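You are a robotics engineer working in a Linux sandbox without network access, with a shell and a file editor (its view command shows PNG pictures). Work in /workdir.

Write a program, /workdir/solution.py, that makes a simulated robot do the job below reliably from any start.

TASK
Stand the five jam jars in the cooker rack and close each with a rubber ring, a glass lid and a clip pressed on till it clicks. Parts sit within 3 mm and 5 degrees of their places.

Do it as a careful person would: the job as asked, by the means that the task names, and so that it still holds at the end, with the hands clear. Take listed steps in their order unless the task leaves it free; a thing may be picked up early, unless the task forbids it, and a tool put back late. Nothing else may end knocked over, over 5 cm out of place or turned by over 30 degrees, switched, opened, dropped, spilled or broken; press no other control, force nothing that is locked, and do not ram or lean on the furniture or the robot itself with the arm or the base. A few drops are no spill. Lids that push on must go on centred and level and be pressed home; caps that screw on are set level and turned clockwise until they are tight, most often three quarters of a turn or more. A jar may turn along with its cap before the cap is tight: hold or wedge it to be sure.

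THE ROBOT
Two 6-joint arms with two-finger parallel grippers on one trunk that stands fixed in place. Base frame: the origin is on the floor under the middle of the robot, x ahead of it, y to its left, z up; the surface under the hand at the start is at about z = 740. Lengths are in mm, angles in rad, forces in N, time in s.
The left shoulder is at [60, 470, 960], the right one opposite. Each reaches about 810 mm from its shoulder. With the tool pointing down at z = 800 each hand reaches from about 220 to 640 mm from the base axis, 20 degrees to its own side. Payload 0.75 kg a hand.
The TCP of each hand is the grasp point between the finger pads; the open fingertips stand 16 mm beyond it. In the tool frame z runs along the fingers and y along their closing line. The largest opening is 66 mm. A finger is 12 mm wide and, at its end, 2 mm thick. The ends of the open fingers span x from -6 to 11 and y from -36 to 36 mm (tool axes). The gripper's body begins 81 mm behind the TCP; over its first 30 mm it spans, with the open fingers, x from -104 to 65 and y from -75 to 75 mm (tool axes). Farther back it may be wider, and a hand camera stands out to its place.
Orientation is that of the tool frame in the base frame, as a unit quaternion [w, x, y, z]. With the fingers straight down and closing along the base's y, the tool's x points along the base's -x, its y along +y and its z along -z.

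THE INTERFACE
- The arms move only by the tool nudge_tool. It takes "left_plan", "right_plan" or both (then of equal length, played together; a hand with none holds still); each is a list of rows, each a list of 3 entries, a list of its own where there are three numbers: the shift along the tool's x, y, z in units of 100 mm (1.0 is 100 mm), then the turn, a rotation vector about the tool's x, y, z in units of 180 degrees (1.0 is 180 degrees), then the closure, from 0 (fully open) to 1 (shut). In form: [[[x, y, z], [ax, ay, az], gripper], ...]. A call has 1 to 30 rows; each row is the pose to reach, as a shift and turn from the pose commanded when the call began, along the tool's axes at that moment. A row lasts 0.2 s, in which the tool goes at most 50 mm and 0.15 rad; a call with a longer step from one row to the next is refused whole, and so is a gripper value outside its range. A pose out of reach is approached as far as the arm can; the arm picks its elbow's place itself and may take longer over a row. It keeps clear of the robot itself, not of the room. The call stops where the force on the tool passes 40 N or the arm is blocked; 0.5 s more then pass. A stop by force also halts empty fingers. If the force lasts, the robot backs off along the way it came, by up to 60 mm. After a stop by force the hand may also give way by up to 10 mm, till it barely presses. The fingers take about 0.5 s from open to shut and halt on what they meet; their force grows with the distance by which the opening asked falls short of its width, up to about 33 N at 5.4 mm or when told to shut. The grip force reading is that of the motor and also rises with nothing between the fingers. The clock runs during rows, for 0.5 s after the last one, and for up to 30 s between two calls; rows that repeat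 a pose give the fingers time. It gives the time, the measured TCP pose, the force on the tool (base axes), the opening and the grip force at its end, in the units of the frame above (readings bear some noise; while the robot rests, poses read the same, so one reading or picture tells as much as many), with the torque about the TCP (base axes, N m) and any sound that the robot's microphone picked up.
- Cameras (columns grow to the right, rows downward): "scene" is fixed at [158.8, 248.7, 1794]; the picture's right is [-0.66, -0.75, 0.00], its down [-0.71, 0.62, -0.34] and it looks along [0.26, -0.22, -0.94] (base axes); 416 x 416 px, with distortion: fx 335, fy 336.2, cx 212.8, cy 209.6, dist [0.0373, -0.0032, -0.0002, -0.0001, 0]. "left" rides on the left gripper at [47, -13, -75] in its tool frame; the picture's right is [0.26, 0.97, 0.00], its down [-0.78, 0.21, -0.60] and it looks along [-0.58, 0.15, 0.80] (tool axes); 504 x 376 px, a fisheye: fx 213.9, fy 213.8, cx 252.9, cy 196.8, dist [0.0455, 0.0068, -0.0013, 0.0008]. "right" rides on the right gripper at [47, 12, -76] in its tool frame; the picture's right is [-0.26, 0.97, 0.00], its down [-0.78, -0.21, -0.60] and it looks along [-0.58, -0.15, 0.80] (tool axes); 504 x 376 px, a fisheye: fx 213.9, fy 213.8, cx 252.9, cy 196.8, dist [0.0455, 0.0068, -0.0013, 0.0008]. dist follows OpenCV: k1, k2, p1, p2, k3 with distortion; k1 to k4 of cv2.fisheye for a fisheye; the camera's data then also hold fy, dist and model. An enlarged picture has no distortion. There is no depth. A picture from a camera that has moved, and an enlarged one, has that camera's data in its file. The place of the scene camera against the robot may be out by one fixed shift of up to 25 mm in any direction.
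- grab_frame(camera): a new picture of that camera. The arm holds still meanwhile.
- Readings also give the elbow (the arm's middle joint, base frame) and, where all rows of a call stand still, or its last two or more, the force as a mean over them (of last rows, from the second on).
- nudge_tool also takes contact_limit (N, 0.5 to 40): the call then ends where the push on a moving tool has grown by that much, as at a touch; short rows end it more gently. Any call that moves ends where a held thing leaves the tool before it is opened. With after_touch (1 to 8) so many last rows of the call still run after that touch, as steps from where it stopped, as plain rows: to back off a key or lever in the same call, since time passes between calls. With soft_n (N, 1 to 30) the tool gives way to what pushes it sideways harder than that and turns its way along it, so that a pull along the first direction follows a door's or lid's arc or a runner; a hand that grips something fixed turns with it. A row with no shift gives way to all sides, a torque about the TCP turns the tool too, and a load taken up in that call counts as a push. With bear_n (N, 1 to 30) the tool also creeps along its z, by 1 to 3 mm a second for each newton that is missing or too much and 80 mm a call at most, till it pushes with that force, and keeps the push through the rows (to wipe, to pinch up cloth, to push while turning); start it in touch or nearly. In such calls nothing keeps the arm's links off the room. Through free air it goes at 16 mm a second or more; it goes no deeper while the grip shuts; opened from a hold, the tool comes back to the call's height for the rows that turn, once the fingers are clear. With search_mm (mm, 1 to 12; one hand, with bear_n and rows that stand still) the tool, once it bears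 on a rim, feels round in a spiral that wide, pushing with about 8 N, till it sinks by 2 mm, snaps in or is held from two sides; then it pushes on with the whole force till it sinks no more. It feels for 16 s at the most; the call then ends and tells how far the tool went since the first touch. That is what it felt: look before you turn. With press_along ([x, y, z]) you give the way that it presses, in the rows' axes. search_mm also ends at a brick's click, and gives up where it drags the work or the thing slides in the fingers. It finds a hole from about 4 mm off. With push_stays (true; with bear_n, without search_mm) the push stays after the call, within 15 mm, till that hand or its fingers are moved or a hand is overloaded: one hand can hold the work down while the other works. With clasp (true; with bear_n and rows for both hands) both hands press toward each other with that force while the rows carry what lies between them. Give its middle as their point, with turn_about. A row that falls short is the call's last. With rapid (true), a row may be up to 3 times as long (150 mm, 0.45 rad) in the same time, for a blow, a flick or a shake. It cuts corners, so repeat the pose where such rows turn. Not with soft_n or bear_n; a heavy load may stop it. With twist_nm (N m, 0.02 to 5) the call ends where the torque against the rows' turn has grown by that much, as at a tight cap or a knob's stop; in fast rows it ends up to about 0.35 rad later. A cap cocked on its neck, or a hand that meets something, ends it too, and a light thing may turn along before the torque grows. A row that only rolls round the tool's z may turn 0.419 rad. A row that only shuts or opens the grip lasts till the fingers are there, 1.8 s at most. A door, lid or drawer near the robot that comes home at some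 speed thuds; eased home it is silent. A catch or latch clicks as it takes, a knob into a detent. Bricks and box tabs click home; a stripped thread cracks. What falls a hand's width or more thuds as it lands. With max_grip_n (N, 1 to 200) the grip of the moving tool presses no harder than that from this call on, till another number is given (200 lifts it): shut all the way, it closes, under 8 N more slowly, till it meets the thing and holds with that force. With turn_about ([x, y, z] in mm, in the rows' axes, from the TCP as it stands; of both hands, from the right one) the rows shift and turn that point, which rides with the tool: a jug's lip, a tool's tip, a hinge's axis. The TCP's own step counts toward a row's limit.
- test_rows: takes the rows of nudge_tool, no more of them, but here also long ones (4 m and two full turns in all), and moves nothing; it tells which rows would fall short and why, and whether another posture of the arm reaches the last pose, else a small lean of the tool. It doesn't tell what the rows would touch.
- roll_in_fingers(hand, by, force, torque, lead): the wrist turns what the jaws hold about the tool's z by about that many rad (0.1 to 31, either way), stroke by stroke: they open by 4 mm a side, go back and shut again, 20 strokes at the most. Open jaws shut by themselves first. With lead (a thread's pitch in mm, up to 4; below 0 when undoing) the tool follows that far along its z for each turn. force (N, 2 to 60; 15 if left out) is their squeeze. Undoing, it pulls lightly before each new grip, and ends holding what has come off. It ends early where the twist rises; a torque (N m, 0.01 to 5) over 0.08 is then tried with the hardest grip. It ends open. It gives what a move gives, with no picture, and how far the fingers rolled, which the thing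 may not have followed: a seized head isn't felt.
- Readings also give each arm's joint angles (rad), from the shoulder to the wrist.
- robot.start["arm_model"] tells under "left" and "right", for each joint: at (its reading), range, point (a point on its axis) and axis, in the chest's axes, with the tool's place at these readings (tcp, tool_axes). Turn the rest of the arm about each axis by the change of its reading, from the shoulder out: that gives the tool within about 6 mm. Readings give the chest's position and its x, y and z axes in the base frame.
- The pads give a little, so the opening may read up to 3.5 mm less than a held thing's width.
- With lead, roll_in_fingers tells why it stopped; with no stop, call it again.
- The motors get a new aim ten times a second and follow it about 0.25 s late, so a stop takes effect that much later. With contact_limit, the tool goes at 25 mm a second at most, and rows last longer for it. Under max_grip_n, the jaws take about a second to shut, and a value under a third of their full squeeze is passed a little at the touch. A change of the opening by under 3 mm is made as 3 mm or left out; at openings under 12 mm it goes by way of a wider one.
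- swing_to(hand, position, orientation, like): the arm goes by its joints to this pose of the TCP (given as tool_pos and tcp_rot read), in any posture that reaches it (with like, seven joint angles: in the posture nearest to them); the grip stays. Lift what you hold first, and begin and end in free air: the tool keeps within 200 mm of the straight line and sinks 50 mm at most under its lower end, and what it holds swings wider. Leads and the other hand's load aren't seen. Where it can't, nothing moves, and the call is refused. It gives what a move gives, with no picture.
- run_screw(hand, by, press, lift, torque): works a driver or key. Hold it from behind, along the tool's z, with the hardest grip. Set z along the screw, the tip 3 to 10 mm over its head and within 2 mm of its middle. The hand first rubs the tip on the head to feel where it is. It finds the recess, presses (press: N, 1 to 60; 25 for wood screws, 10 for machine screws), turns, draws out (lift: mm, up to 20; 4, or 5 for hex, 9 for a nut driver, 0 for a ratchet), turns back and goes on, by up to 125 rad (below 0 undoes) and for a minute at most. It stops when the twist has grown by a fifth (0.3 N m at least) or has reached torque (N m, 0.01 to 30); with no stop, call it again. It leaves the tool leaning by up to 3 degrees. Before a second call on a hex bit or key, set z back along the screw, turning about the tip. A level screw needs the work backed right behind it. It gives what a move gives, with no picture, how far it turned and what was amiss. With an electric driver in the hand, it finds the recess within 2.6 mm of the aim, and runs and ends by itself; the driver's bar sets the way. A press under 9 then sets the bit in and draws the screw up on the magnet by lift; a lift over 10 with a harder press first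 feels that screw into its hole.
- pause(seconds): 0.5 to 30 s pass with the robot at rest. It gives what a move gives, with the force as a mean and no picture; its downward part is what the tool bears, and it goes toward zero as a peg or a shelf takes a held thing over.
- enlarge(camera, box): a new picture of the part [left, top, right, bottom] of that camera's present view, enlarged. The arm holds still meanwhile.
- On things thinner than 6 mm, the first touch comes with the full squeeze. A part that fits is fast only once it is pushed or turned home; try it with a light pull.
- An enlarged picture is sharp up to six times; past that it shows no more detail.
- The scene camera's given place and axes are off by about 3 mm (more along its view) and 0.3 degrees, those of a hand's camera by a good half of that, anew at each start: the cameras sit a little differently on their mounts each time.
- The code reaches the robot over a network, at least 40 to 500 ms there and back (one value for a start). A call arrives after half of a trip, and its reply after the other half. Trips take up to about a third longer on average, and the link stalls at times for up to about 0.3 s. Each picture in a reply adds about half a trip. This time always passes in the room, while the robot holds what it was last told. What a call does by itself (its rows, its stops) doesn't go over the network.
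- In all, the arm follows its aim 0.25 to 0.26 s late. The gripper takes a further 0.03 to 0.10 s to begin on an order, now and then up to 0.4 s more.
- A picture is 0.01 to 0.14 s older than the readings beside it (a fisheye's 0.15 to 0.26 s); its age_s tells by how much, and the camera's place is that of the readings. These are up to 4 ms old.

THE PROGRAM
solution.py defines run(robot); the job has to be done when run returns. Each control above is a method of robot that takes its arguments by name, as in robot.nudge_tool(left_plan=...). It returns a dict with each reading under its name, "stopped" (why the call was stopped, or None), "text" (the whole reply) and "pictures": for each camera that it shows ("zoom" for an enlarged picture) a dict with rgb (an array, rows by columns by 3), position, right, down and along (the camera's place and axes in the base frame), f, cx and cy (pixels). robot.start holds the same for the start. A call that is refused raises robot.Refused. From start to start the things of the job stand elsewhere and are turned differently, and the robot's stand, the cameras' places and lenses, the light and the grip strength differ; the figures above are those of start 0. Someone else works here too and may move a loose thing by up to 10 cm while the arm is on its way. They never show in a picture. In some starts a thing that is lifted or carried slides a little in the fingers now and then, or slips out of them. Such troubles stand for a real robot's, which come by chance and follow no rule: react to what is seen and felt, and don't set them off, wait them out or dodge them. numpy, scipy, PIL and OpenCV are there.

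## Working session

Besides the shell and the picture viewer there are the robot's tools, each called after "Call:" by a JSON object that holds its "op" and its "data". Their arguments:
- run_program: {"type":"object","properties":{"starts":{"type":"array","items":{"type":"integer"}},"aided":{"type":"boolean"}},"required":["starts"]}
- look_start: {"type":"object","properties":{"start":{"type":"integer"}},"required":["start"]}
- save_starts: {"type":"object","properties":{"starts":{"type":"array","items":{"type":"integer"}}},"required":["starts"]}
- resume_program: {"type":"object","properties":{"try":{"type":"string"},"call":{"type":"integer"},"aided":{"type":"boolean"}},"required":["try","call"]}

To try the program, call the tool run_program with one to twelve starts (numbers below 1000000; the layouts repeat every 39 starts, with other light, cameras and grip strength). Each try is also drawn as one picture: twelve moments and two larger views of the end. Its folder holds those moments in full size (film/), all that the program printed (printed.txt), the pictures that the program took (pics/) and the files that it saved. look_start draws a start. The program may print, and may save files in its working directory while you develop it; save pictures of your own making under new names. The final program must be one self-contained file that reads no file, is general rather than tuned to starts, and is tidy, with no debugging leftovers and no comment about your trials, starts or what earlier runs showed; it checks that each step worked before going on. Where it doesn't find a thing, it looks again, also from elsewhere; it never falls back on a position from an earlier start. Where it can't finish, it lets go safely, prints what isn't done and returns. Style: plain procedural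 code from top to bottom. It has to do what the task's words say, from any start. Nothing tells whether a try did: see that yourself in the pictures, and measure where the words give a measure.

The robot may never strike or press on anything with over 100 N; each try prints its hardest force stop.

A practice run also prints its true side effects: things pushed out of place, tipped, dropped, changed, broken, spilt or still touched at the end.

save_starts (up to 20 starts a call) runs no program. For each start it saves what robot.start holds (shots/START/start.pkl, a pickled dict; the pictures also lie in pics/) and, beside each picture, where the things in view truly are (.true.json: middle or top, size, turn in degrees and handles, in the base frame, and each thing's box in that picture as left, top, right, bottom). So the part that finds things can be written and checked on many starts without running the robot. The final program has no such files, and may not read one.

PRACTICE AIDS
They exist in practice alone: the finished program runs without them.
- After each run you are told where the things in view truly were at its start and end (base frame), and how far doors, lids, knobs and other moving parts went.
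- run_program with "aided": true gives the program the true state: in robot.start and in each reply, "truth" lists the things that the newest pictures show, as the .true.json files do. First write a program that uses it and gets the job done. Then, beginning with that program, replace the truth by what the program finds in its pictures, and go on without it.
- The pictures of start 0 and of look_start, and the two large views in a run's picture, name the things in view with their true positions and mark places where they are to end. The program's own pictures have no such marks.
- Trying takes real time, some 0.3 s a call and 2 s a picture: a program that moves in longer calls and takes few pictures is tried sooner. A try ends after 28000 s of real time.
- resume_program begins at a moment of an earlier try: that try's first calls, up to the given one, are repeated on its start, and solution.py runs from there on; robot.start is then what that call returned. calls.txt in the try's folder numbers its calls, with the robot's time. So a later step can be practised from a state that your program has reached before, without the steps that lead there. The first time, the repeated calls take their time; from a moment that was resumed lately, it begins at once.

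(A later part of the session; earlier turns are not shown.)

Call:
{"op": "run_program", "data": {"starts": [0,1,2,4,5,6]}}

```text
start 0: the program ran to its end; ended at 4236 s after 3102 calls; force stops 31, the hardest at 79 N; side effects: none; picture: runs/023_start0/film.png
truly, at the start (base frame, mm): cooker rack middle [490.0, -32.0, 761.0], turned -98.0 degrees; jam jar middle [759.0, 385.0, 773.0], turned 24.0 degrees; rubber ring middle [592.0, -232.0, 761.0], turned -72.0 degrees; glass lid middle [424.0, -220.0, 745.0], turned -96.0 degrees; jam jar middle [630.0, 169.0, 773.0], turned 22.0 degrees; rubber ring middle [590.0, -315.0, 761.0], turned -127.0 degrees; glass lid middle [335.0, -422.0, 745.0], turned 117.0 degrees; jam jar middle [666.0, 344.0, 773.0], turned -50.0 degrees; rubber ring middle [586.0, -403.0, 761.0], turned -87.0 degrees; glass lid middle [685.0, -357.0, 745.0], turned -168.0 degrees; jam jar middle [454.0, 409.0, 773.0], turned -92.0 degrees; rubber ring middle [512.0, -274.0, 761.0], turned -52.0 degrees; glass lid middle [328.0, -246.0, 745.0], turned -140.0 degrees; jam jar middle [439.0, 215.0, 773.0], turned -105.0 degrees; rubber ring middle [509.0, -356.0, 761.0], turned -107.0 degrees; glass lid middle [378.0, -335.0, 745.0], turned -93.0 degrees
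truly, at the end (base frame, mm): cooker rack middle [552.0, 30.0, 761.0], turned -80.0 degrees; jam jar middle [486.0, 62.0, 781.0], turned 98.0 degrees; rubber ring middle [562.0, 98.0, 809.0], turned -4.0 degrees; glass lid middle [487.0, 62.0, 816.0], turned -52.0 degrees; jam jar middle [626.0, 41.0, 781.0], turned -2.0 degrees; rubber ring middle [622.0, 39.0, 809.0], turned -68.0 degrees; glass lid middle [334.0, -421.0, 745.0], turned 115.0 degrees; jam jar middle [500.0, -35.0, 782.0], turned -154.0 degrees; rubber ring middle [616.0, -109.0, 741.0], turned -30.0 degrees; glass lid middle [563.0, 102.0, 816.0], turned -79.0 degrees; jam jar middle [651.0, -165.0, 765.0], turned 127.0 degrees; rubber ring middle [499.0, -59.0, 796.0], turned -148.0 degrees; glass lid middle [541.0, 12.0, 753.0], turned 39.0 degrees; jam jar middle [562.0, 103.0, 781.0], turned -123.0 degrees; rubber ring middle [488.0, 58.0, 809.0], turned 19.0 degrees; glass lid middle [298.0, -84.0, 753.0], turned -126.0 degrees
Not done: the place near x 616, y 53 lacks its lid, clip.
Not done: the place near x 552, y 114 lacks its clip.
Not done: the place near x 472, y 74 lacks its clip.
Not done: the place near x 485, y -13 lacks its clip.
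Not done: the place near x 576, y -28 lacks its clip.

start 1: the program ran to its end; ended at 2678 s after 1854 calls; force stops 49, the hardest at 70 N; side effects: none; picture: runs/023_start1/film.png
truly, at the start (base frame, mm): cooker rack middle [514.0, -61.0, 761.0], turned 180.0 degrees; jam jar middle [466.0, 303.0, 773.0], turned 131.0 degrees; rubber ring middle [587.0, -242.0, 761.0], turned -66.0 degrees; glass lid middle [377.0, -224.0, 745.0], turned -100.0 degrees; jam jar middle [553.0, 202.0, 773.0], turned -1.0 degrees; rubber ring middle [593.0, -324.0, 761.0], turned -121.0 degrees; glass lid middle [428.0, -300.0, 745.0], turned -90.0 degrees; jam jar middle [538.0, 426.0, 773.0], turned 166.0 degrees; rubber ring middle [599.0, -413.0, 761.0], turned -81.0 degrees; glass lid middle [400.0, -421.0, 745.0], turned -74.0 degrees; jam jar middle [324.0, 123.0, 773.0], turned 61.0 degrees; rubber ring middle [512.0, -292.0, 761.0], turned -46.0 degrees; glass lid middle [271.0, -198.0, 745.0], turned 56.0 degrees; jam jar middle [368.0, 249.0, 773.0], turned 90.0 degrees; rubber ring middle [517.0, -374.0, 761.0], turned -101.0 degrees; glass lid middle [311.0, -433.0, 745.0], turned -8.0 degrees
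truly, at the end (base frame, mm): cooker rack middle [400.0, -60.0, 761.0], turned -142.0 degrees; jam jar middle [347.0, -121.0, 782.0], turned 152.0 degrees; rubber ring middle [393.0, 11.0, 809.0], turned -25.0 degrees; glass lid middle [446.0, 15.0, 763.0], turned -76.0 degrees; jam jar middle [272.0, -319.0, 766.0], turned 60.0 degrees; rubber ring middle [502.0, -76.0, 758.0], turned -99.0 degrees; glass lid middle [442.0, 140.0, 745.0], turned -127.0 degrees; jam jar middle [328.0, -41.0, 781.0], turned 32.0 degrees; rubber ring middle [480.0, -69.0, 760.0], turned -6.0 degrees; glass lid middle [464.0, -175.0, 750.0], turned -52.0 degrees; jam jar middle [555.0, -18.0, 766.0], turned 142.0 degrees; rubber ring middle [324.0, -118.0, 797.0], turned 91.0 degrees; glass lid middle [329.0, -41.0, 816.0], turned -92.0 degrees; jam jar middle [395.0, 16.0, 781.0], turned -4.0 degrees; rubber ring middle [325.0, -44.0, 809.0], turned -61.0 degrees; glass lid middle [310.0, -167.0, 745.0], turned -51.0 degrees
Not done: the place near x 443, y -120 lacks its clip.
Not done: the place near x 471, y -35 lacks its clip.
Not done: the place near x 400, y 18 lacks its clip.
Not done: the place near x 352, y -119 lacks its clip.

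start 2: the program ran to its end; ended at 3388 s after 2411 calls; force stops 1, the hardest at 40 N; side effects: none; picture: runs/023_start2/film.png
truly, at the start (base frame, mm): cooker rack middle [516.0, 38.0, 761.0], turned -94.0 degrees; jam jar middle [330.0, 211.0, 773.0], turned 106.0 degrees; rubber ring middle [571.0, -211.0, 761.0], turned -71.0 degrees; glass lid middle [305.0, 40.0, 745.0], turned 139.0 degrees; jam jar middle [462.0, 489.0, 773.0], turned -172.0 degrees; rubber ring middle [571.0, -293.0, 761.0], turned -126.0 degrees; glass lid middle [388.0, -186.0, 745.0], turned 83.0 degrees; jam jar middle [560.0, 451.0, 773.0], turned 30.0 degrees; rubber ring middle [569.0, -382.0, 761.0], turned -86.0 degrees; glass lid middle [310.0, -388.0, 745.0], turned 131.0 degrees; jam jar middle [420.0, 290.0, 773.0], turned 50.0 degrees; rubber ring middle [493.0, -254.0, 761.0], turned -51.0 degrees; glass lid middle [301.0, -131.0, 745.0], turned 46.0 degrees; jam jar middle [571.0, 280.0, 773.0], turned -44.0 degrees; rubber ring middle [491.0, -337.0, 761.0], turned -106.0 degrees; glass lid middle [322.0, -292.0, 745.0], turned 149.0 degrees
truly, at the end (base frame, mm): cooker rack middle [516.0, 38.0, 761.0], turned -94.0 degrees; jam jar middle [460.0, 87.0, 781.0], turned 31.0 degrees; rubber ring middle [509.0, 64.0, 760.0], turned -155.0 degrees; glass lid middle [545.0, 105.0, 816.0], turned 100.0 degrees; jam jar middle [545.0, 106.0, 781.0], turned 99.0 degrees; rubber ring middle [392.0, 4.0, 746.0], turned -101.0 degrees; glass lid middle [392.0, -181.0, 745.0], turned 80.0 degrees; jam jar middle [453.0, -3.0, 781.0], turned 5.0 degrees; rubber ring middle [588.0, 31.0, 809.0], turned -104.0 degrees; glass lid middle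 [309.0, -392.0, 745.0], turned 134.0 degrees; jam jar middle [592.0, 30.0, 781.0], turned 139.0 degrees; rubber ring middle [457.0, 85.0, 809.0], turned -44.0 degrees; glass lid middle [592.0, 29.0, 816.0], turned 76.0 degrees; jam jar middle [535.0, -37.0, 781.0], turned -29.0 degrees; rubber ring middle [546.0, 109.0, 809.0], turned 169.0 degrees; glass lid middle [323.0, -291.0, 745.0], turned 149.0 degrees
Not done: the place near x 584, y 39 lacks its clip.
Not done: the place near x 536, y 115 lacks its clip.
Not done: the place near x 450, y 95 lacks its lid, clip.
Not done: the place near x 444, y 3 lacks its ring, lid, clip.
Not done: the place near x 526, y -30 lacks its ring, lid, clip.

start 4: the program ran to its end; ended at 1502 s after 1022 calls; force stops 49, the hardest at 70 N; side effects: none; picture: runs/023_start4/film.png
truly, at the start (base frame, mm): cooker rack middle [421.0, -34.0, 761.0], turned -91.0 degrees; jam jar middle [532.0, 322.0, 773.0], turned -83.0 degrees; rubber ring middle [547.0, -236.0, 761.0], turned -78.0 degrees; glass lid middle [337.0, -213.0, 745.0], turned -17.0 degrees; jam jar middle [377.0, 153.0, 773.0], turned 150.0 degrees; rubber ring middle [535.0, -318.0, 761.0], turned -133.0 degrees; glass lid middle [340.0, -374.0, 745.0], turned 145.0 degrees; jam jar middle [707.0, 208.0, 773.0], turned -93.0 degrees; rubber ring middle [522.0, -405.0, 761.0], turned -93.0 degrees; glass lid middle [244.0, -325.0, 745.0], turned 100.0 degrees; jam jar middle [446.0, 311.0, 773.0], turned 64.0 degrees; rubber ring middle [463.0, -269.0, 761.0], turned -58.0 degrees; glass lid middle [231.0, -50.0, 745.0], turned -28.0 degrees; jam jar middle [648.0, 327.0, 773.0], turned -87.0 degrees; rubber ring middle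 [450.0, -350.0, 761.0], turned -113.0 degrees; glass lid middle [254.0, -176.0, 745.0], turned -9.0 degrees
truly, at the end (base frame, mm): cooker rack middle [406.0, -109.0, 761.0], turned -71.0 degrees; jam jar middle [363.0, -171.0, 781.0], turned -119.0 degrees; rubber ring middle [556.0, -27.0, 741.0], turned -68.0 degrees; glass lid middle [477.0, -84.0, 816.0], turned 90.0 degrees; jam jar middle [453.0, -170.0, 781.0], turned 139.0 degrees; rubber ring middle [401.0, -31.0, 809.0], turned -118.0 degrees; glass lid middle [492.0, -11.0, 750.0], turned 39.0 degrees; jam jar middle [270.0, -98.0, 775.0], turned 11.0 degrees; rubber ring middle [346.0, -53.0, 760.0], turned -105.0 degrees; glass lid middle [244.0, -325.0, 745.0], turned 100.0 degrees; jam jar middle [404.0, -33.0, 781.0], turned -118.0 degrees; rubber ring middle [277.0, -99.0, 748.0], turned -106.0 degrees; glass lid middle [230.0, -50.0, 745.0], turned -29.0 degrees; jam jar middle [476.0, -84.0, 781.0], turned -162.0 degrees; rubber ring middle [472.0, -86.0, 809.0], turned -71.0 degrees; glass lid middle [254.0, -176.0, 745.0], turned -9.0 degrees
Not done: the place near x 472, y -100 lacks its clip.
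Not done: the place near x 400, y -43 lacks its clip.
Not done: the place near x 330, y -89 lacks its clip.
Not done: the place near x 352, y -179 lacks its ring, lid, clip.
Not done: the place near x 442, y -179 lacks its ring, lid, clip.

start 5: the program ran to its end; ended at 7625 s after 4730 calls; force stops 1, the hardest at 40 N; side effects: none; picture: runs/023_start5/film.png
truly, at the start (base frame, mm): cooker rack middle [492.0, -67.0, 761.0], turned -94.0 degrees; jam jar middle [526.0, 173.0, 773.0], turned 116.0 degrees; rubber ring middle [594.0, -294.0, 761.0], turned -70.0 degrees; glass lid middle [428.0, -264.0, 745.0], turned -90.0 degrees; jam jar middle [698.0, 369.0, 773.0], turned -19.0 degrees; rubber ring middle [594.0, -376.0, 761.0], turned -125.0 degrees; glass lid middle [306.0, -128.0, 745.0], turned 84.0 degrees; jam jar middle [689.0, 157.0, 773.0], turned 17.0 degrees; rubber ring middle [593.0, -465.0, 761.0], turned -85.0 degrees; glass lid middle [412.0, -453.0, 745.0], turned 58.0 degrees; jam jar middle [386.0, 336.0, 773.0], turned 22.0 degrees; rubber ring middle [516.0, -338.0, 761.0], turned -50.0 degrees; glass lid middle [323.0, -273.0, 745.0], turned -101.0 degrees; jam jar middle [560.0, 296.0, 773.0], turned 77.0 degrees; rubber ring middle [514.0, -420.0, 761.0], turned -105.0 degrees; glass lid middle [407.0, -363.0, 745.0], turned -74.0 degrees
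truly, at the end (base frame, mm): cooker rack middle [492.0, -68.0, 761.0], turned -94.0 degrees; jam jar middle [512.0, -140.0, 781.0], turned 41.0 degrees; rubber ring middle [517.0, 1.0, 809.0], turned -24.0 degrees; glass lid middle [513.0, -140.0, 816.0], turned 17.0 degrees; jam jar middle [427.0, -110.0, 781.0], turned -60.0 degrees; rubber ring middle [566.0, -76.0, 809.0], turned -84.0 degrees; glass lid middle [519.0, 5.0, 815.0], turned 106.0 degrees; jam jar middle [436.0, -20.0, 781.0], turned 30.0 degrees; rubber ring middle [422.0, -110.0, 809.0], turned -89.0 degrees; glass lid middle [437.0, -20.0, 816.0], turned -139.0 degrees; jam jar middle [520.0, 4.0, 781.0], turned 117.0 degrees; rubber ring middle [432.0, -21.0, 809.0], turned -94.0 degrees; glass lid middle [427.0, -110.0, 816.0], turned 11.0 degrees; jam jar middle [569.0, -75.0, 781.0], turned 37.0 degrees; rubber ring middle [511.0, -143.0, 809.0], turned -14.0 degrees; glass lid middle [570.0, -75.0, 816.0], turned 53.0 degrees
Not done: the place near x 562, y -57 lacks its clip.
Not done: the place near x 516, y 16 lacks its clip.
Not done: the place near x 429, y -3 lacks its clip.
Not done: the place near x 422, y -92 lacks its clip.
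Not done: the place near x 506, y -125 lacks its clip.

start 6: the program ran to its end; ended at 6455 s after 4296 calls; force stops 0; side effects: none; picture: runs/023_start6/film.png
truly, at the start (base frame, mm): cooker rack middle [467.0, 19.0, 761.0], turned -89.0 degrees; jam jar middle [480.0, 485.0, 773.0], turned -49.0 degrees; rubber ring middle [605.0, -162.0, 761.0], turned -68.0 degrees; glass lid middle [317.0, -168.0, 745.0], turned -137.0 degrees; jam jar middle [751.0, 328.0, 773.0], turned 145.0 degrees; rubber ring middle [609.0, -244.0, 761.0], turned -123.0 degrees; glass lid middle [430.0, -230.0, 745.0], turned -112.0 degrees; jam jar middle [555.0, 235.0, 773.0], turned 65.0 degrees; rubber ring middle [612.0, -333.0, 761.0], turned -83.0 degrees; glass lid middle [390.0, -327.0, 745.0], turned -131.0 degrees; jam jar middle [322.0, 236.0, 773.0], turned 9.0 degrees; rubber ring middle [528.0, -210.0, 761.0], turned -48.0 degrees; glass lid middle [310.0, -1.0, 745.0], turned 179.0 degrees; jam jar middle [444.0, 232.0, 773.0], turned 167.0 degrees; rubber ring middle [531.0, -292.0, 761.0], turned -103.0 degrees; glass lid middle [288.0, -338.0, 745.0], turned -141.0 degrees
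truly, at the end (base frame, mm): cooker rack middle [467.0, 18.0, 761.0], turned -90.0 degrees; jam jar middle [544.0, 18.0, 781.0], turned 154.0 degrees; rubber ring middle [404.0, 59.0, 809.0], turned -65.0 degrees; glass lid middle [544.0, 17.0, 816.0], turned 143.0 degrees; jam jar middle [407.0, 60.0, 781.0], turned 147.0 degrees; rubber ring middle [493.0, -60.0, 809.0], turned -8.0 degrees; glass lid middle [408.0, 60.0, 816.0], turned -155.0 degrees; jam jar middle [494.0, -55.0, 781.0], turned -19.0 degrees; rubber ring middle [542.0, 15.0, 809.0], turned -29.0 degrees; glass lid middle [494.0, -56.0, 816.0], turned 119.0 degrees; jam jar middle [407.0, -29.0, 781.0], turned -81.0 degrees; rubber ring middle [327.0, 87.0, 741.0], turned 136.0 degrees; glass lid middle [492.0, 87.0, 816.0], turned 177.0 degrees; jam jar middle [492.0, 88.0, 781.0], turned 135.0 degrees; rubber ring middle [491.0, 84.0, 809.0], turned -18.0 degrees; glass lid middle [288.0, -338.0, 745.0], turned -141.0 degrees
Not done: the place near x 532, y 28 lacks its clip.
Not done: the place near x 475, y 93 lacks its clip.
Not done: the place near x 390, y 60 lacks its clip.
Not done: the place near x 397, y -31 lacks its ring, lid, clip.
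Not done: the place near x 483, y -51 lacks its clip.
```

```bash
cd /workdir; for s in 0 1 2 4 5 6; do echo == $s; grep -n -m6 -E "NOT GRIPPED|PUT FAILED|NO MOVE|STOP|TEXT|Traceback" runs/023_start$s/out.txt | cut -c1-200; done; head -70 runs/023_start6/out.txt | cut -c1-170
```

```text
== 0
45:[261] STOP stopped in row 7 (left hand): the held thing left the tool; the commanded pose is now the measured one
46:[261] PUT FAILED False
127:[495] PUT FAILED True
137:[528] PUT FAILED True
147:[563] PUT FAILED True
157:[598] PUT FAILED True
== 1
164:[588] TEXT right hand out of reach, approached as far as the arm can: row 4 (row 4: the arm would meet the robot's body; short by 12.0 mm and 0.0 rad)
166:[590] TEXT right hand out of reach, approached as far as the arm can: row 4 (row 4: the arm would meet the robot's body; short by 3.0 mm and 0.0 rad)
167:[591] TEXT right hand out of reach, approached as far as the arm can: row 11 (row 11: the arm would meet the robot's body; short by 6.0 mm and 0.0 rad)
168:[592] TEXT right hand out of reach, approached as far as the arm can: row 12 (row 12: the arm would meet the robot's body; short by 5.0 mm and 0.0 rad)
169:[593] TEXT right hand out of reach, approached as far as the arm can: row 15 (row 15: the arm would meet the robot's body; short by 7.0 mm and 0.0 rad)
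170:[594] TEXT right hand out of reach, approached as far as the arm can: row 14 (row 14: the arm would meet the robot's body; short by 5.0 mm and 0.0 rad)
== 2
41:[243] STOP stopped in row 4 (left hand): the held thing left the tool; the commanded pose is now the measured one
42:[243] PUT FAILED False
78:[354] STOP stopped (right hand): the held thing left the tool; the commanded pose is now the measured one
79:[354] PUT FAILED False
97:[413] STOP stopped in row 5 (left hand): the held thing left the tool; the commanded pose is now the measured one
98:[413] PUT FAILED False
== 4
47:[270] STOP stopped in row 4 (left hand): the held thing left the tool; the commanded pose is now the measured one
48:[270] PUT FAILED False
74:[343] PUT FAILED True
93:[409] STOP stopped in row 3 (right hand): the held thing left the tool; the commanded pose is now the measured one
95:[409] PUT FAILED False
134:[527] NO MOVE ring [array([552.1, -39.6, 740. ])]
== 5
195:[732] PUT FAILED True
221:[835] PUT FAILED True
247:[938] PUT FAILED True
273:[1042] PUT FAILED True
299:[1147] PUT FAILED True
325:[1252] PUT FAILED True
== 6
27:[207] NOT GRIPPED [ 0.2 -1.1  0.3] F [ 0.1 -0.1  1.6]
139:[507] NO MOVE ring [array([313.9,  82.7, 740. ])]
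140:[507] NO MOVE ring [array([313.9,  82.7, 740. ])]
141:[507] NO MOVE ring [array([313.9,  82.7, 740. ])]
194:[663] PUT FAILED True
221:[765] PUT FAILED True
[39] calibrated left 10
[72] calibrated right 10
[138] missing [0, 0, 0, 0] {'centre': array([454. ,  20.2, 748. ]), 'yaw': np.float64(-1.5009831567151235)}
[138] kept state
[138] kept state
[138] MOVE jar left 32 66 1.16 [528.7 241.6 740. ] -> [482.4 -50.2 748. ] seat
[144]   sight jar 0.85 [-0.4 -0.3  0.2] deg [0. 0. 0.]
[151] grip jar 54.9 miss [-0.8  0.7 -1.8] F [-1.5  0.7  2. ]
[153]   held jar 0.82 [-0.6  0.7 -0.1] deg [-0.2  0.1 -0. ]
[153] room 16.97 0.21
[160]   held jar 0.84 [ 0.1  0.2 -0.3] deg [ 0.3 -0.   0.2]
[160]   under socket 0.65 [-0.4  0.4  0. ] deg [0. 0. 0.]
[165] down True miss [-0.3  0.3  0.5] F [ 0.8 -0.2 -0.1]
[168]   sight jar 0.89 [ 0.7 -0.7 -0.3] deg [0. 0. 0.]
[168] MOVE jar left 32 66 0.96 [438.9 485.9 740. ] -> [529.8  25.5 748. ] seat
[173]   sight jar 0.91 [-0.3  0.1 -0.1] deg [0. 0. 0.]
[180] grip jar 54.9 miss [ 0.1 -0.6  0.5] F [ 0.4 -0.6  4. ]
[182]   held jar 0.89 [ 0.  -1.   0.3] deg [-0.2 -0.  -0.6]
[182] room 16.72 0.31
[187]   held jar 0.87 [-0.2  0.2 -0.5] deg [ 0.2  0.  -0. ]
[187]   under socket 0.69 [-0.  -0.5  0. ] deg [0. 0. 0.]
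[192] down True miss [ 1.4  0.  -0.1] F [-3.9  4.   1.7]
[195]   sight jar 0.78 [ 1.6 -0.3  0.2] deg [0. 0. 0.]
[195] MOVE jar left 20 66 0.16 [418.8 231.7 740. ] -> [395.8 -28.6 748. ] seat
[200]   sight jar 0.81 [ 0.1 -0.1 -0.2] deg [0. 0. 0.]
[207] grip jar 0.0 miss [ 0.2 -1.1  0.3] F [ 0.1 -0.1  1.6]
[207] NOT GRIPPED [ 0.2 -1.1  0.3] F [ 0.1 -0.1  1.6]
[213] rack seen [-0.1 -0.3  0. ] -0.03
[213]   sight jar 0.36 [ 0.2  1.7 -1.2] deg [0. 0. 0.]
[213] MOVE jar left 20 66 0.1 [488.8 187.5 740. ] -> [395.8 -28.6 748. ] seat
[217]   sight jar 0.81 [ 7.8 11.7 -0.2] deg [0. 0. 0.]
[221] rack seen [-0.2 -0.3  0. ] 0.05
[221]   sight jar 0.39 [-0.   2.1 -0.8] deg [0. 0. 0.]
[221] MOVE jar left 20 66 0.1 [488.5 187.8 740. ] -> [395.8 -28.6 748. ] seat
[225]   sight jar 0.8 [ 8.2 11.3 -0.1] deg [0. 0. 0.]
[229] rack seen [ 0.1 -0.   0. ] 0.22
[229]   sight jar 0.38 [ 0.7  2.5 -1.6] deg [0. 0. 0.]
[229] MOVE jar left 20 66 0.69 [297.2 228.  740. ] -> [395.8 -28.6 748. ] seat
[233]   sight jar 0.79 [-0.   0.1  0.3] deg [0. 0. 0.]
[239] grip jar 54.9 miss [-0.3  0.8 -1. ] F [-0.5  0.   2.1]
[241]   held jar 0.85 [-1.3  0.6  0.3] deg [ 0.1  0.5 -0.2]
[241] room 39.35 0.4
[246]   held jar 0.91 [-0.3  0.1 -0.1] deg [-0.   0.3  0.5]
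[246]   under socket 0.79 [ 0.7 -0.6  0. ] deg [0. 0. 0.]
[252] down True miss [-0.4 -0.9  0.3] F [ 1.9 -0.4  1.9]
[255]   sight jar 0.8 [ 0.4 -1.4  0.1] deg [0. 0. 0.]
[255] MOVE jar left 20 66 0.07 [496.7 199.  739.9] -> [472.4  94.  748. ] seat
[260]   sight jar 0.76 [-0.2  0.1  0.1] deg [0. 0. 0.]
[267] grip jar 54.6 miss [-0.1 -0.3  0.6] F [-1.2  0.8  3.3]
[269]   held jar 0.79 [-1.6  0.7  0.2] deg [ 0.7  0.6 -0.1]
[269] room 32.53 0.5
[274]   held jar 0.85 [-0.2 -0.2 -0.1] deg [-0.2  0.3 -0.4]
[274]   under socket 0.78 [ 0.7 -0.4  0. ] deg [0. 0. 0.]
[279] down True miss [ 0.5 -1.3  0.1] F [-3.1  2.8  3.5]
[282]   sight jar 0.76 [ 1.2 -1.4 -0.2] deg [0. 0. 0.]
[282] MOVE jar left 20 66 0.24 [418.9 231.7 739.8] -> [389.5  60.5 748. ] seat
[287]   sight jar 0.0 [-0.7 -1.5 -0.9] deg [0. 0. 0.]
[291] rack seen [-0.2 -0.2  0. ] -0.19
[291]   sight jar 0.6 [0.6 2.2 1.9] deg [0. 0. 0.]
[291] MOVE jar left 43 66 2.34 [718.4 346.8 740. ] -> [389.5  60.5 748. ] seat
[295]   sight jar 0.86 [ 0.  -0.5 -0.2] deg [0. 0. 0.]
[303] grip jar 54.9 miss [ 1.1 -0.2  1.7] F [-5.1  1.4  1.9]
[305]   held jar 0.74 [ 0.4 -0.  -0.7] deg [-0.1 -0.1 -0.1]
[305] room 18.62 0.51
[312]   held jar 0.89 [ 0.2 -0.1 -0. ] deg [ 0.1 -0.2  0.7]
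[312]   under socket 0.65 [-0.3  0.4  0. ] deg [0. 0. 0.]
[318] down True miss [ 0.2 -0.1  0.6] F [-1.2 -0.2 -0.3]
[321]   sight jar 0.9 [ 0.2 -0.6 -0. ] deg [0. 0. 0.]
[321] kept state
[321] MOVE ring right 32 26 1.9 [ 540.3 -286.4  760. ] -> [474.3  92.1 808. ] seat
```

```bash
cd /workdir && for s in 0 1 2 4 5 6; do tail -2 runs/023_start$s/out.txt | tr '\n' ' '; ls runs/023_start$s/pics | wc -l; done; ls -la --time-style=full-iso runs/023_start*/state_*.pkl runs/023_start*/out.txt | awk '{print $7,$9}' | cut -c1-8,19-; du -sh runs; df -h . | tail -1; sed -n 71,225p runs/023_start6/out.txt | cut -c1-150
```

```text
[3097] real 7497.65 cpu 307.94 [3097] DONE [2, 3, 3, 3, 3] 726
[1831] real 5145.44 cpu 208.34 [1831] DONE [3, 3, 3, 4, 3] 470
[2411] real 4446.3 cpu 226.94 [2411] DONE [3, 3, 2, 1, 1] 608
[1019] real 1450.43 cpu 251.71 [1019] DONE [3, 3, 3, 1, 1] 324
[4730] real 14915.31 cpu 334.41 [4730] DONE [3, 3, 3, 3, 3] 978
[4294] real 11327.45 cpu 287.08 [4294] DONE [3, 3, 3, 1, 3] 838
02:54:21 runs/023_start0/out.txt
00:52:48 runs/023_start0/state_138.pkl
00:56:08 runs/023_start0/state_303.pkl
00:59:12 runs/023_start0/state_449.pkl
02:15:08 runs/023_start1/out.txt
00:52:43 runs/023_start1/state_135.pkl
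00:56:08 runs/023_start1/state_304.pkl
00:59:15 runs/023_start1/state_451.pkl
01:02:13 runs/023_start1/state_584.pkl
02:03:26 runs/023_start2/out.txt
00:52:47 runs/023_start2/state_138.pkl
00:56:52 runs/023_start2/state_337.pkl
01:13:50 runs/023_start4/out.txt
00:53:00 runs/023_start4/state_138.pkl
00:56:33 runs/023_start4/state_321.pkl
04:57:56 runs/023_start5/out.txt
00:53:02 runs/023_start5/state_132.pkl
00:57:44 runs/023_start5/state_343.pkl
01:01:05 runs/023_start5/state_478.pkl
01:04:40 runs/023_start5/state_613.pkl
03:58:24 runs/023_start6/out.txt
00:53:09 runs/023_start6/state_138.pkl
00:56:55 runs/023_start6/state_321.pkl
4.1G	runs
/dev/vda        252G  5.6G   76G   7% /
[328]   sight ring 0.98 [ 0.1 -0.4 -0.5] deg [0. 0. 0.]
[334] grip ring 10.4 miss [-0.7 -1.2 -1.4] F [-1.9 -1.3  2.7]
[336]   held ring 0.73 [-0.1  0.2  0.6] deg [-0.3 -0.6  0.8]
[336] room 12.01 0.21
[341]   held ring 0.7 [-1.1  1.  -1.6] deg [-2.2 -0.   2.2]
[341]     HELD WIDE ring 0.81 [ 0.6  1.5 -0.8] deg [ 0.1 -0.7 -0.3]
[341]   under jar 0.78 [ 0.1  0.2 -0.1] deg [0. 0. 0.]
[346] down True miss [1.3 1.3 3.6] F [-0.7 -2.   3.1]
[350]   sight ring 0.97 [ 0.7 -0.2  0.5] deg [0. 0. 0.]
[350] MOVE ring right 20 26 1.44 [ 623.6 -321.5  760. ] -> [531.4  24.7 808. ] seat
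[355]   sight ring 0.97 [-1.  -0.2 -0.4] deg [0. 0. 0.]
[362] grip ring 10.6 miss [-0.8 -0.5 -1. ] F [0.  0.1 2.5]
[364]   held ring 0.85 [-0.  -0.2  0.6] deg [ 0.2 -0.8 -0.1]
[364] room 12.12 0.18
[369]   held ring 0.95 [-0.1  0.2 -0. ] deg [-0.5 -0.7 -0.1]
[369]   under jar 0.73 [ 0.6 -0.5 -0.1] deg [0. 0. 0.]
[374] down False miss [1.2 0.8 4.9] F [-1.6 -0.8  4. ]
[376]   held ring 0.95 [-0.2  0.1  0.6] deg [ 0.4 -0.7  0.6]
[376] room 12.13 0.16
[381]   held ring 1.0 [ 0.1  0.  -0.2] deg [-0.5 -0.2  0.7]
[381]   under jar 0.76 [ 1.2  0.2 -0.1] deg [0. 0. 0.]
[387] down False miss [1.5 2.  4.6] F [-1.2 -0.2  7.7]
[389]   held ring 0.5 [-0.5 -0.9 -1. ] deg [-0.8 -1.   1.1]
[389]     HELD WIDE ring 0.89 [ -1.8   0.9 -10.4] deg [-9.6 10.3  0.9]
[389] room 9.36 0.35
[394]   held ring 0.82 [-1.6 -0.7  1.6] deg [ 1.3 -2.4 -0.1]
[394]     HELD WIDE ring 0.86 [-2.2 -1.1  2.4] deg [ 3.4 -1.   0. ]
[394]   under jar 0.86 [ 1.   1.2 -0.1] deg [0. 0. 0.]
[400] down True miss [-1.2  1.3  1.8] F [-5.1 -5.1  4.4]
[404]   sight ring 0.97 [-0.6  2.2  0.3] deg [0. 0. 0.]
[404] MOVE ring right 20 26 0.36 [ 531.1 -201.5  760. ] -> [389.4  60.4 808. ] seat
[409]   sight ring 0.97 [-0.2  0.3 -0.2] deg [0. 0. 0.]
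[415] grip ring 11.8 miss [-0.1  1.   0.4] F [-1.7 -1.   1.6]
[417]   held ring 0.92 [ 0.1 -0.5  0. ] deg [ 0.5 -0.3 -0.5]
[417]     HELD WIDE ring 0.96 [ -0.2  -0.2 -14.9] deg [-13.8  14.    0.5]
[417] room 24.34 0.4
[422]   held ring 0.71 [0.3 1.1 2.8] deg [-0.1 -0.8  0.5]
[422]     HELD WIDE ring 0.86 [ -0.2   0.3 -14.1] deg [-11.1  20.2  -0.4]
[422]   under jar 0.89 [-0.4 -0.1  0.2] deg [0. 0. 0.]
[426] down True miss [ 0.2 -1.  -1.8] F [-0.7 -2.8  2.1]
[430]   sight ring 0.76 [ 0.6  0.1 -2.7] deg [  -0.   -0. -150.]
[442] rack seen [-0.2 -0.2  0. ] -0.35
[442]   sight ring 0.79 [-0.3  0.6  1.1] deg [0. 0. 0.]
[442] MOVE ring right 20 26 0.24 [ 605.2 -150.7  760. ] -> [389.4  60.4 808. ] seat
[448]   sight ring 0.98 [ 0.5  0.2 -0. ] deg [0. 0. 0.]
[454] grip ring 12.3 miss [0.7 0.1 2.7] F [-1.8 -1.3  2.7]
[456]   held ring 0.93 [-0.3 -0.2 -0.4] deg [ 0.5 -0.5  0.6]
[456] room 23.81 0.35
[461]   held ring 0.59 [-1.3  3.2  2.7] deg [ 1.2 -1.6  1.2]
[461]     HELD WIDE ring 0.73 [-2.4  1.6  3.6] deg [ 0.9 -0.5  0.9]
[461]   under jar 0.86 [-0.3  0.2 -0. ] deg [0. 0. 0.]
[466] down False miss [1.2 2.3 4.9] F [-1.5 -2.3  7.2]
[468]   held ring 0.57 [ 0.   1.8 -0.6] deg [-1.7  1.3  0.2]
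[468] room 22.64 0.38
[473]   held ring 0.66 [ 0.2  0.6 -1.8] deg [-0.4  2.4  0.4]
[473]     HELD WIDE ring 0.72 [-0.1  0.2 -4.7] deg [-2.9  6.5 -0.1]
[473]   under jar 0.81 [-0.   1.  -0.1] deg [0. 0. 0.]
[477] down True miss [-0.2  0.3 -1.3] F [0.5 0.9 2.3]
[481]   sight ring 0.99 [ 0.2 -0.3 -0. ] deg [0. 0. 0.]
[481] MOVE ring right 20 26 0.47 [ 614.1 -235.8  760. ] -> [482.7 -50.6 808. ] seat
[486]   sight ring 0.96 [-0.3 -0.5 -0.1] deg [0. 0. 0.]
[492] grip ring 10.9 miss [ 0.5 -0.  -1.1] F [-2.3 -1.2  0.8]
[494]   held ring 0.9 [0.9 0.6 0.3] deg [-0.8  0.5  0.8]
[494] room 17.61 0.49
[499]   held ring 0.95 [-0.2  0.2  0. ] deg [0.1 0.  0. ]
[499]   under jar 0.74 [-0.4 -0.4  0.5] deg [0. 0. 0.]
[503] down True miss [ 0.7 -0.1 -0.8] F [-0.6 -0.3  3. ]
[507]   sight ring 0.97 [ 0.8  0.5 -0.4] deg [0. 0. 0.]
[507] NO MOVE ring [array([313.9,  82.7, 740. ])]
[507] NO MOVE ring [array([313.9,  82.7, 740. ])]
[507] NO MOVE ring [array([313.9,  82.7, 740. ])]
[507] MOVE lid left 20 66 0.18 [299.3  -9.5 740. ] -> [475.1  92.1 810. ] seat
[514]   sight lid 0.91 [-0.5  0.1  0.2] deg [0. 0. 0.]
[521] grip lid 54.6 miss [ 0.9 -0.8  0.9] F [-0.3  0.6  1.8]
[523]   held lid 0.83 [ 0.5 -0.6  0.1] deg [ 0.1 -0.2 -0.6]
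[523] room 31.14 0.5
[528]   held lid 0.78 [-0. -0.  0.] deg [-0.   0.1 -1. ]
[528]   under ring 0.86 [-0.   0.4  0.2] deg [0. 0. 0.]
[533] down True miss [-0.6 -0.1 -0.2] F [-0.3  0.5  2.3]
[536]   sight lid 0.92 [-0.5  0.  -0. ] deg [0. 0. 0.]
[536] MOVE lid right 32 66 1.57 [ 315.7 -175.6  740. ] -> [531.9  28.1 810. ] seat
[543]   sight lid 0.9 [0.1 0.3 0.4] deg [0. 0. 0.]
[551] grip lid 54.9 miss [-0.1  0.3  0. ] F [-1.2 -1.5  3.2]
[553]   held lid 0.83 [-0.2  0.2 -0.3] deg [0.3 0.4 0.4]
[553] room 15.81 0.16
[560]   held lid 0.76 [ 0.1  0.1 -0.2] deg [-0.  -0.1  0.4]
[560]   under ring 0.72 [0.3 0.2 0.4] deg [0. 0. 0.]
[564] down True miss [0.8 0.3 1.7] F [-0.1 -0.1  1.3]
[567]   sight lid 0.95 [-0.1 -0.3 -0.2] deg [0. 0. 0.]
[567] MOVE lid right 20 66 0.35 [ 431.1 -230.3  740. ] -> [389.6  61.1 810. ] seat
[572]   sight lid 0.85 [0.6 0.1 0.2] deg [0. 0. 0.]
[577] grip lid 54.9 miss [-0.7  0.  -0.6] F [-2.5 -1.1  2.4]
[579]   held lid 0.83 [-0.8  0.1 -0.4] deg [ 0.2  0.  -0.5]
[579] room 31.85 0.28
[584]   held lid 0.77 [ 0.1 -0.  -0.2] deg [ 0.  -0.  -0.6]
[584]   under ring 0.78 [-0.1  0.1  0.1] deg [0. 0. 0.]
[589] down True miss [ 0.7 -0.4  0.4] F [-2.1 -2.8  0.6]
[592]   sight lid 0.95 [ 0.4 -0.7  0.4] deg [0. 0. 0.]
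[592] MOVE lid right 20 66 0.33 [ 397. -329.  740.] -> [483.1 -50.5 810. ] seat
[597]   sight lid 0.84 [ 0.2 -0.4  0. ] deg [0. 0. 0.]
[603] grip lid 54.6 miss [1.8 0.7 0.2] F [-3.1 -0.6  2.2]
[605]   held lid 0.81 [ 1.   1.4 -0.1] deg [0.1 0.1 0. ]
[605] room 29.21 0.39
[610]   held lid 0.67 [-0.1 -0.1 -0.1] deg [ 0.  -0.   0.1]
[610]   under ring 0.69 [ 0.3  0.  -0.3] deg [0. 0. 0.]
[615] down True miss [-0.4 -0.8 -0.1] F [-0.8 -0.4  4.3]
[618]   sight lid 0.88 [-0.7 -0.7  0.7] deg [0. 0. 0.]
[618] MOVE clip left -40 66 3.24 [367.6 364.7 740. ] -> [484.6 -57.9 821.4] seat
[625]   sight clip 1.0 [0.4 0.1 0.5] deg [ 0.   0.  -0.6]
[631] grip clip 61.3 miss [ 0.  -0.3  0.2] F [-1.8  0.1  3.2]
[633]   held clip 0.95 [-0.4  0.2  0.1] deg [-0.  -0.1 -0. ]
[633] room 4.54 0.31
[640]   held clip 0.79 [ 0.4 -0.2 -0.5] deg [ 2.4  2.  -0.3]
[640]     HELD WIDE clip 0.93 [ 0.8 -2.7 -3. ] deg [14.1  4.   0.8]
[640]   under lid 0.64 [-1.9  6.9 -0. ] deg [0. 0. 0.]
[647] down True miss [-0.6  0.   0.7] F [-1.9  1.6  2. ]
[657] press 42 F [-3.7  2.8 34.1] moved [ 0.6 -0.9 -0.7] 0.2 []
[658] press 46 F [-1.9  2.  35.2] moved [ 0.6 -0.9 -0.8] 0.42 []
[661]   held clip 0.72 [ 0.2 -0.7 -0.1] deg [ 3.3 -0.5 -1.2]
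[661]     HELD WIDE clip 0.86 [ 1.1 -3.8 -2.5] deg [15.7  4.3  1.2]
[661] room -11.04 0.15
[663]   held clip 0.87 [-0.3  0.6  0.3] deg [-1.9 -0.6 -0.8]
[663] room -6.5 0.21
[663] PUT FAILED True
[663] SWING REFUSED [-0.1  0.1  2.2  0.9  1.   1.1]
[677] rack seen [ 0.  -0.2  0. ] -0.18
[677] MOVE clip left -40 66 3.19 [368.  364.8 740.5] -> [484.6 -57.9 821.4] seat
[681]   sight clip 1.0 [ 1.2 -2.5  0.1] deg [ 0.   0.  -0.5]
[687] grip clip 61.3 miss [ 1.  -0.5 -0.1] F [-1.7  0.3  2.5]
[689]   held clip 0.93 [ 0.7  0.3 -0.1] deg [-0.2 -0.3  0.4]
[689] room 4.69 0.3
[696]   held clip 0.85 [-0.  -0.  -0.1] deg [ 0.2 -0.1  0. ]
[696]   under lid 0.61 [-5.3  7.  -0.3] deg [0. 0. 0.]
[702] down True miss [-0.1 -0.1  0.5] F [-4.1  3.6  2.6]
[712] press 42 F [ 0.5 -1.5 32.8] moved [ 1.7 -1.2 -0.3] 0.67 []
[713] press 46 F [-1.2  0.2 34.8] moved [ 1.4 -1.  -0.3] 0.58 []
[716]   held clip 0.87 [-0.1  0.   0.2] deg [-0.3 -0.3 -0.1]
[716] room 5.29 0.3
[721]   held clip 0.89 [ 0.1 -0.1 -0.1] deg [ 0.6  0.1 -0.1]
[721]   under lid 0.64 [-4.6  6.7  0.1] deg [0. 0. 0.]
[728] down True miss [1.4 0.  2.7] F [-1.4  0.7  1.6]
[738] press 42 F [ 0.9 -0.6 31.1] moved [ 0.2 -0.6 -2.8] 0.43 []
[739] press 46 F [ 3.2 -3.5 33. ] moved [ 0.  -0.4 -2.8] 0.5 []
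[742]   held clip 0.84 [ 0.  -0.1 -0.1] deg [ 1.1  0.4 -0.1]
[742] room 2.93 0.31
[747]   held clip 0.9 [0.  0.1 0. ] deg [-0.2 -0.1  0.1]
[747]   under lid 0.63 [-3.   7.4 -0.2] deg [0. 0. 0.]
[753] down True miss [-1.2 -0.   0.5] F [-3.3  2.9  2.1]
[763] press 42 F [-0.9  1.  31.4] moved [ 2.  -2.1 -0.5] 0.63 []
[764] press 46 F [ 1.6 -0.8 34. ] moved [ 2.  -2.2 -0.6] 0.62 []
[765] PUT FAILED True
[781] rack seen [ 0.1 -0.1  0. ] -0.04
[781] MOVE clip left -40 66 3.18 [369.3 362.3 740.6] -> [484.6 -57.9 821.4] seat
[785]   sight clip 1.0 [ 1.9  0.5 -0.2] deg [ 0.   0.  -0.3]
[792] grip clip 61.3 miss [ 0.2  0.1 -0.9] F [-2.1  0.7  2.4]
```

```bash
cd /workdir && sed -n 36,62p runs/023_start0/out.txt | cut -c1-150; echo; sed -n 33,52p runs/023_start2/out.txt | cut -c1-150; echo ...; sed -n 70,104p runs/023_start2/out.txt | cut -c1-150; echo; sed -n 40,100p runs/023_start4/out.txt | cut -c1-150
```

```text
[235]   held jar 0.87 [-0.6  0.1  0.7] deg [0.1 0.5 0.3]
[235] room 32.36 0.26
[240]   held jar 0.86 [-0.1 -0.3 -0.6] deg [-0.4  0.1  0.2]
[240]   under socket 0.8 [ 1.  -0.9  0. ] deg [0. 0. 0.]
[245] down True miss [-0.4  0.   0.5] F [-1.1  0.8  1.4]
[248]   sight jar 0.78 [ 0.9 -1.3  0.3] deg [0. 0. 0.]
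[248] MOVE jar left 43 66 2.38 [745.6 394.  740. ] -> [422.9  31.2 748. ] seat
[253]   sight jar 0.8 [0.4 0.8 0.4] deg [0. 0. 0.]
[260] grip jar 55.1 miss [-0.9 -0.2 -1.8] F [-5.3  0.7  1.5]
[261] STOP stopped in row 7 (left hand): the held thing left the tool; the commanded pose is now the measured one
[261] PUT FAILED False
[271] rack seen [ 0.2 -0.5  0. ] -0.19
[271]   sight jar 0.34 [ 3.  -2.8 -1.4] deg [0. 0. 0.]
[271] MOVE jar left 43 66 2.41 [745.8 387.7 740. ] -> [422.9  31.2 748. ] seat
[277]   sight jar 0.81 [ 0.5 -0.7 -0.1] deg [0. 0. 0.]
[286] grip jar 54.7 miss [ 1.3 -0.3  2.3] F [-6.5  1.1  1.4]
[288]   held jar 0.76 [0.2 0.1 0.8] deg [0.4 0.2 0.4]
[288] room 18.5 0.37
[295]   held jar 0.9 [ 0.   0.3 -0.1] deg [0.3 0.  0.3]
[295]   under socket 0.73 [ 1.  -0.2  0. ] deg [0. 0. 0.]
[300] down True miss [-0.2  1.1  0.3] F [-1.3  3.1  2.1]
[303]   sight jar 0.89 [-0.1  0.8  0.3] deg [0. 0. 0.]
[303] kept state
[303] MOVE ring right 20 26 1.25 [ 583.3 -220.6  760. ] -> [512.8  44.6 808. ] seat
[310]   sight ring 0.97 [ 0.4 -0.3 -0.3] deg [0. 0. 0.]
[317] grip ring 10.4 miss [-1.1 -0.4 -1.5] F [-1.8 -0.8  1.1]
[319]   held ring 0.94 [0.3 0.7 1. ] deg [ 0.2 -0.7  0.6]

[221] MOVE jar left 20 66 0.1 [433.7   9.7 749.8] -> [441.8   5.3 748. ] seat
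[226]   sight jar 0.79 [10.4 -5.5 -1.6] deg [0. 0. 0.]
[230] rack seen [-0.1 -0.2  0. ] 0.11
[230] MOVE jar left 20 66 0.13 [444.1   4.2 748.2] -> [441.8   5.3 748. ] seat
[234]   sight jar 0.81 [-0.  -0.2 -0.4] deg [0. 0. 0.]
[240] grip jar 54.8 miss [-0.9  0.7 -0.9] F [-0.5  1.   3.7]
[242]   held jar 0.87 [-0.5  0.2  0.2] deg [ 0.1  0.4 -0.8]
[242] room 33.88 0.35
[243] STOP stopped in row 4 (left hand): the held thing left the tool; the commanded pose is now the measured one
[243] PUT FAILED False
[253] rack seen [-0.1 -0.2  0. ] 0.21
[253]   sight jar 0.95 [-2.3 -0.9 -2.1] deg [0. 0. 0.]
[253] MOVE jar left 20 66 0.63 [439.5   4.4 745.9] -> [441.8   5.3 748. ] seat
[257]   sight jar 0.78 [0.8 1.1 1.9] deg [0. 0. 0.]
[264] grip jar 54.8 miss [ 0.8 -0.5 -0.9] F [ 0.7 -0.8  3.7]
[266]   held jar 0.86 [0.5 0.4 0.5] deg [ 0.5  0.2 -0.5]
[266] room 35.46 0.35
[271]   held jar 0.87 [-0.1 -0.3 -0.2] deg [-0.2  0.2  0.2]
[271]   under socket 0.81 [ 1.1 -0.4  0. ] deg [0. 0. 0.]
[276] down True miss [ 0.2 -1.1  0.5] F [-0.4  0.3  3.3]
...
[334] down True miss [ 1.  -0.5  0.1] F [0.3 0.6 4.3]
[337]   sight jar 0.75 [ 1.5 -0.6 -0. ] deg [0. 0. 0.]
[337] kept state
[337] MOVE ring right 20 26 4.06 [ 563.7 -202.3  760. ] -> [443.6   3.4 808. ] seat
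[344]   sight ring 0.97 [ 0.3 -0.8 -1.2] deg [0. 0. 0.]
[350] grip ring 10.6 miss [-0.4  0.1 -1.3] F [-1.9 -0.8  1.5]
[352]   held ring 0.91 [0.3 0.5 0.6] deg [-0.1 -0.1  0.3]
[352] room 38.47 0.38
[354] STOP stopped (right hand): the held thing left the tool; the commanded pose is now the measured one
[354] PUT FAILED False
[367] rack seen [-0.5 -0.2  0. ] 0.32
[367]   sight ring 0.86 [ 0.7 -2.3 -1.7] deg [0. 0. 0.]
[367] MOVE ring right 20 26 4.07 [ 562.8 -289.1  760. ] -> [443.6   3.4 808. ] seat
[373]   sight ring 0.96 [-0.3 -0.2 -1. ] deg [0. 0. 0.]
[379] grip ring 11.4 miss [ 0.2 -0.4 -1.1] F [-2.6 -1.6  1.1]
[381]   held ring 0.93 [0.1 0.5 0.2] deg [-0.6  0.2  0.2]
[381] room 39.2 0.37
[386]   held ring 0.89 [0.1 0.4 0. ] deg [-0.3 -0.2  0.9]
[386]   under jar 0.7 [-0.6 -0.  -0.5] deg [0. 0. 0.]
[390] down True miss [-0.8  1.  -0.5] F [-1.  -0.8  3.8]
[394]   sight ring 0.96 [1.7 0.3 0.1] deg [0. 0. 0.]
[394] MOVE ring left 20 26 0.66 [444.6   3.8 807.6] -> [535.7 115.8 808. ] seat
[401]   sight ring 0.96 [1.  0.1 0.6] deg [0. 0. 0.]
[410] grip ring 10.8 miss [-0.5  1.2 -3.5] F [-2.8  4.7  1.3]
[412]   held ring 0.58 [-0.3  0.  -0.1] deg [ 0.  -0.7  0.7]
[412]     HELD WIDE ring 0.62 [ 0.8  0.2 -0.8] deg [ 0.4 -1.   0.6]
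[412] room 17.76 0.22
[413] STOP stopped in row 5 (left hand): the held thing left the tool; the commanded pose is now the measured one
[413] PUT FAILED False
[424] rack seen [-0.2  0.1  0. ] 0.0
[424]   sight ring 0.79 [-4.1  0.1 -4.7] deg [-3.9  0.7 -0.1]
[424] MOVE ring right 20 26 4.48 [ 483.3 -331.2  760. ] -> [443.6   3.4 808. ] seat
[430]   sight ring 0.96 [-0.5  0.  -1.7] deg [0. 0. 0.]
[438] grip ring 11.0 miss [-1.3 -0.6 -1.5] F [-0.5 -0.4  2.5]
[440]   held ring 0.77 [-0.2 -0.2  0. ] deg [-0.4 -0.7 -0.7]

[251] down True miss [-0.3  0.  -0.1] F [-0.3  1.2  3.2]
[254]   sight jar 0.72 [ 0.1 -0.4 -0.3] deg [0. 0. 0.]
[254] MOVE jar left 32 66 1.67 [714.2 181.8 740. ] -> [359.4   4.8 748. ] seat
[259]   sight jar 0.82 [ 0.6  0.2 -0.8] deg [0. 0. 0.]
[267] grip jar 54.7 miss [ 0.2 -0.4  2.8] F [-4.3  1.8  2.8]
[269]   held jar 0.73 [-0.9 -0.  -0.4] deg [0.1 0.6 0. ]
[269] room 24.71 0.3
[270] STOP stopped in row 4 (left hand): the held thing left the tool; the commanded pose is now the measured one
[270] PUT FAILED False
[279] rack seen [ 0.2 -0.3  0. ] -0.08
[279]   sight jar 0.41 [ 0.1 -2.6 -1.2] deg [0. 0. 0.]
[279] MOVE jar left 32 66 1.47 [710.  180.1 740. ] -> [359.4   4.8 748. ] seat
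[285]   sight jar 0.78 [ 0.7 -0.7 -1.2] deg [0. 0. 0.]
[292] grip jar 54.7 miss [-0.7  0.9 -3.9] F [-4.3  1.6  1.3]
[294]   held jar 0.76 [ 0.4  0.4 -0.2] deg [ 0.2  0.1 -0.3]
[294] room 24.86 0.29
[301]   held jar 0.93 [-1.2 -0.4 -2.5] deg [-0.8  1.7 -0.5]
[301]   under socket 0.67 [ 0.5 -0.4  0. ] deg [0. 0. 0.]
[306] down False miss [-0.3 -1.3  5. ] F [ 2.2 -1.7  6.2]
[308]   held jar 0.46 [ 0.4 -0.2 -0.8] deg [-0.9  0.7  0.3]
[308]     HELD WIDE jar 0.91 [-0.7 -0.5 -6.7] deg [-0.9  1.1  0.1]
[308] room 25.51 0.3
[313]   held jar 0.94 [-0.5 -0.2 -0.2] deg [-0.   0.4  0.2]
[313]   under socket 0.61 [-0.  1.  0.] deg [0. 0. 0.]
[318] down True miss [ 0.4 -0.9  0.8] F [-0.8  0.9  1.2]
[321]   sight jar 0.82 [-0.2 -1.1  0.4] deg [0. 0. 0.]
[321] kept state
[321] MOVE ring right 20 26 0.86 [ 517.6 -336.   760. ] -> [446.2  25.7 808. ] seat
[328]   sight ring 0.96 [-0.2  0.3 -0.6] deg [0. 0. 0.]
[334] grip ring 11.2 miss [ 1.5 -0.2 -0.4] F [-1.3 -0.9  1.2]
[336]   held ring 0.85 [ 1.2 -0.   1.2] deg [-0.5 -0.1  0.1]
[336] room 12.36 0.41
[341]   held ring 0.0 [-0.  0.  0.] deg [0. 0. 0.]
[343]   held ring 0.0 [0. 0. 0.] deg [0. 0. 0.]
[343] PUT FAILED True
[357] rack seen [-0.  -0.4  0. ] -0.08
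[357]   sight ring 0.97 [-1.9 -3.6 -5.2] deg [-12.9  11.8   0. ]
[357] MOVE ring right 20 26 0.89 [ 517.4 -335.7  759.4] -> [446.2  25.7 808. ] seat
[361]   sight ring 0.99 [ 3.4 -2.8  1.5] deg [3.5 5.  0.1]
[367] grip ring 11.4 miss [-0.2 -1.5 -2.3] F [-2.  -0.9  1.6]
[369]   held ring 0.85 [ 0.8 -1.1  0.5] deg [-0.3 -0.2 -0.3]
[369] room 10.41 0.42
[374]   held ring 0.9 [-0.1  0.   0. ] deg [-0.   0.1 -0.2]
[374]   under jar 0.72 [-0.2 -1.1 -1.6] deg [0. 0. 0.]
[378] down True miss [0.  0.4 0.8] F [-2.  -3.   4.4]
[382]   sight ring 0.99 [-0.2  0.1  1.8] deg [0. 0. 0.]
[382] MOVE ring right 20 26 0.93 [ 534.7 -252.4  760. ] -> [494.2 -50.3 808. ] seat
[387]   sight ring 0.99 [ 0.1 -0.5 -0.2] deg [0. 0. 0.]
[395] grip ring 11.8 miss [0.4 0.2 1.4] F [-3.  -1.5  1.9]
[397]   held ring 0.96 [-0.5 -0.2  0.4] deg [-0.4 -0.5 -0.8]
[397] room 14.4 0.39
[402]   held ring 0.6 [1.5 0.6 1.4] deg [-1.   0.3  1. ]
[402]   under jar 0.77 [-0.5 -0.6 -0.9] deg [0. 0. 0.]
[409] STOP stopped in row 3 (right hand): the held thing left the tool; the commanded pose is now the measured one
[409] down False miss [-0.2  0.2 -1.3] F [-0.5 -1.5  1.3]
[409] PUT FAILED False
[422] rack seen [ 0.2 -0.2  0. ] -0.12
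[422]   sight ring 0.97 [ 0.8 -0.7 -0.7] deg [0. 0. 0.]
[422] MOVE ring right 20 26 1.04 [ 432.  -362.9  760. ] -> [494.2 -50.3 808. ] seat
[426]   sight ring 0.97 [-0.1 -0.2 -0. ] deg [0. 0. 0.]
[432] grip ring 11.4 miss [ 0.1 -0.9 -0.4] F [0.8 0.5 2.3]
```

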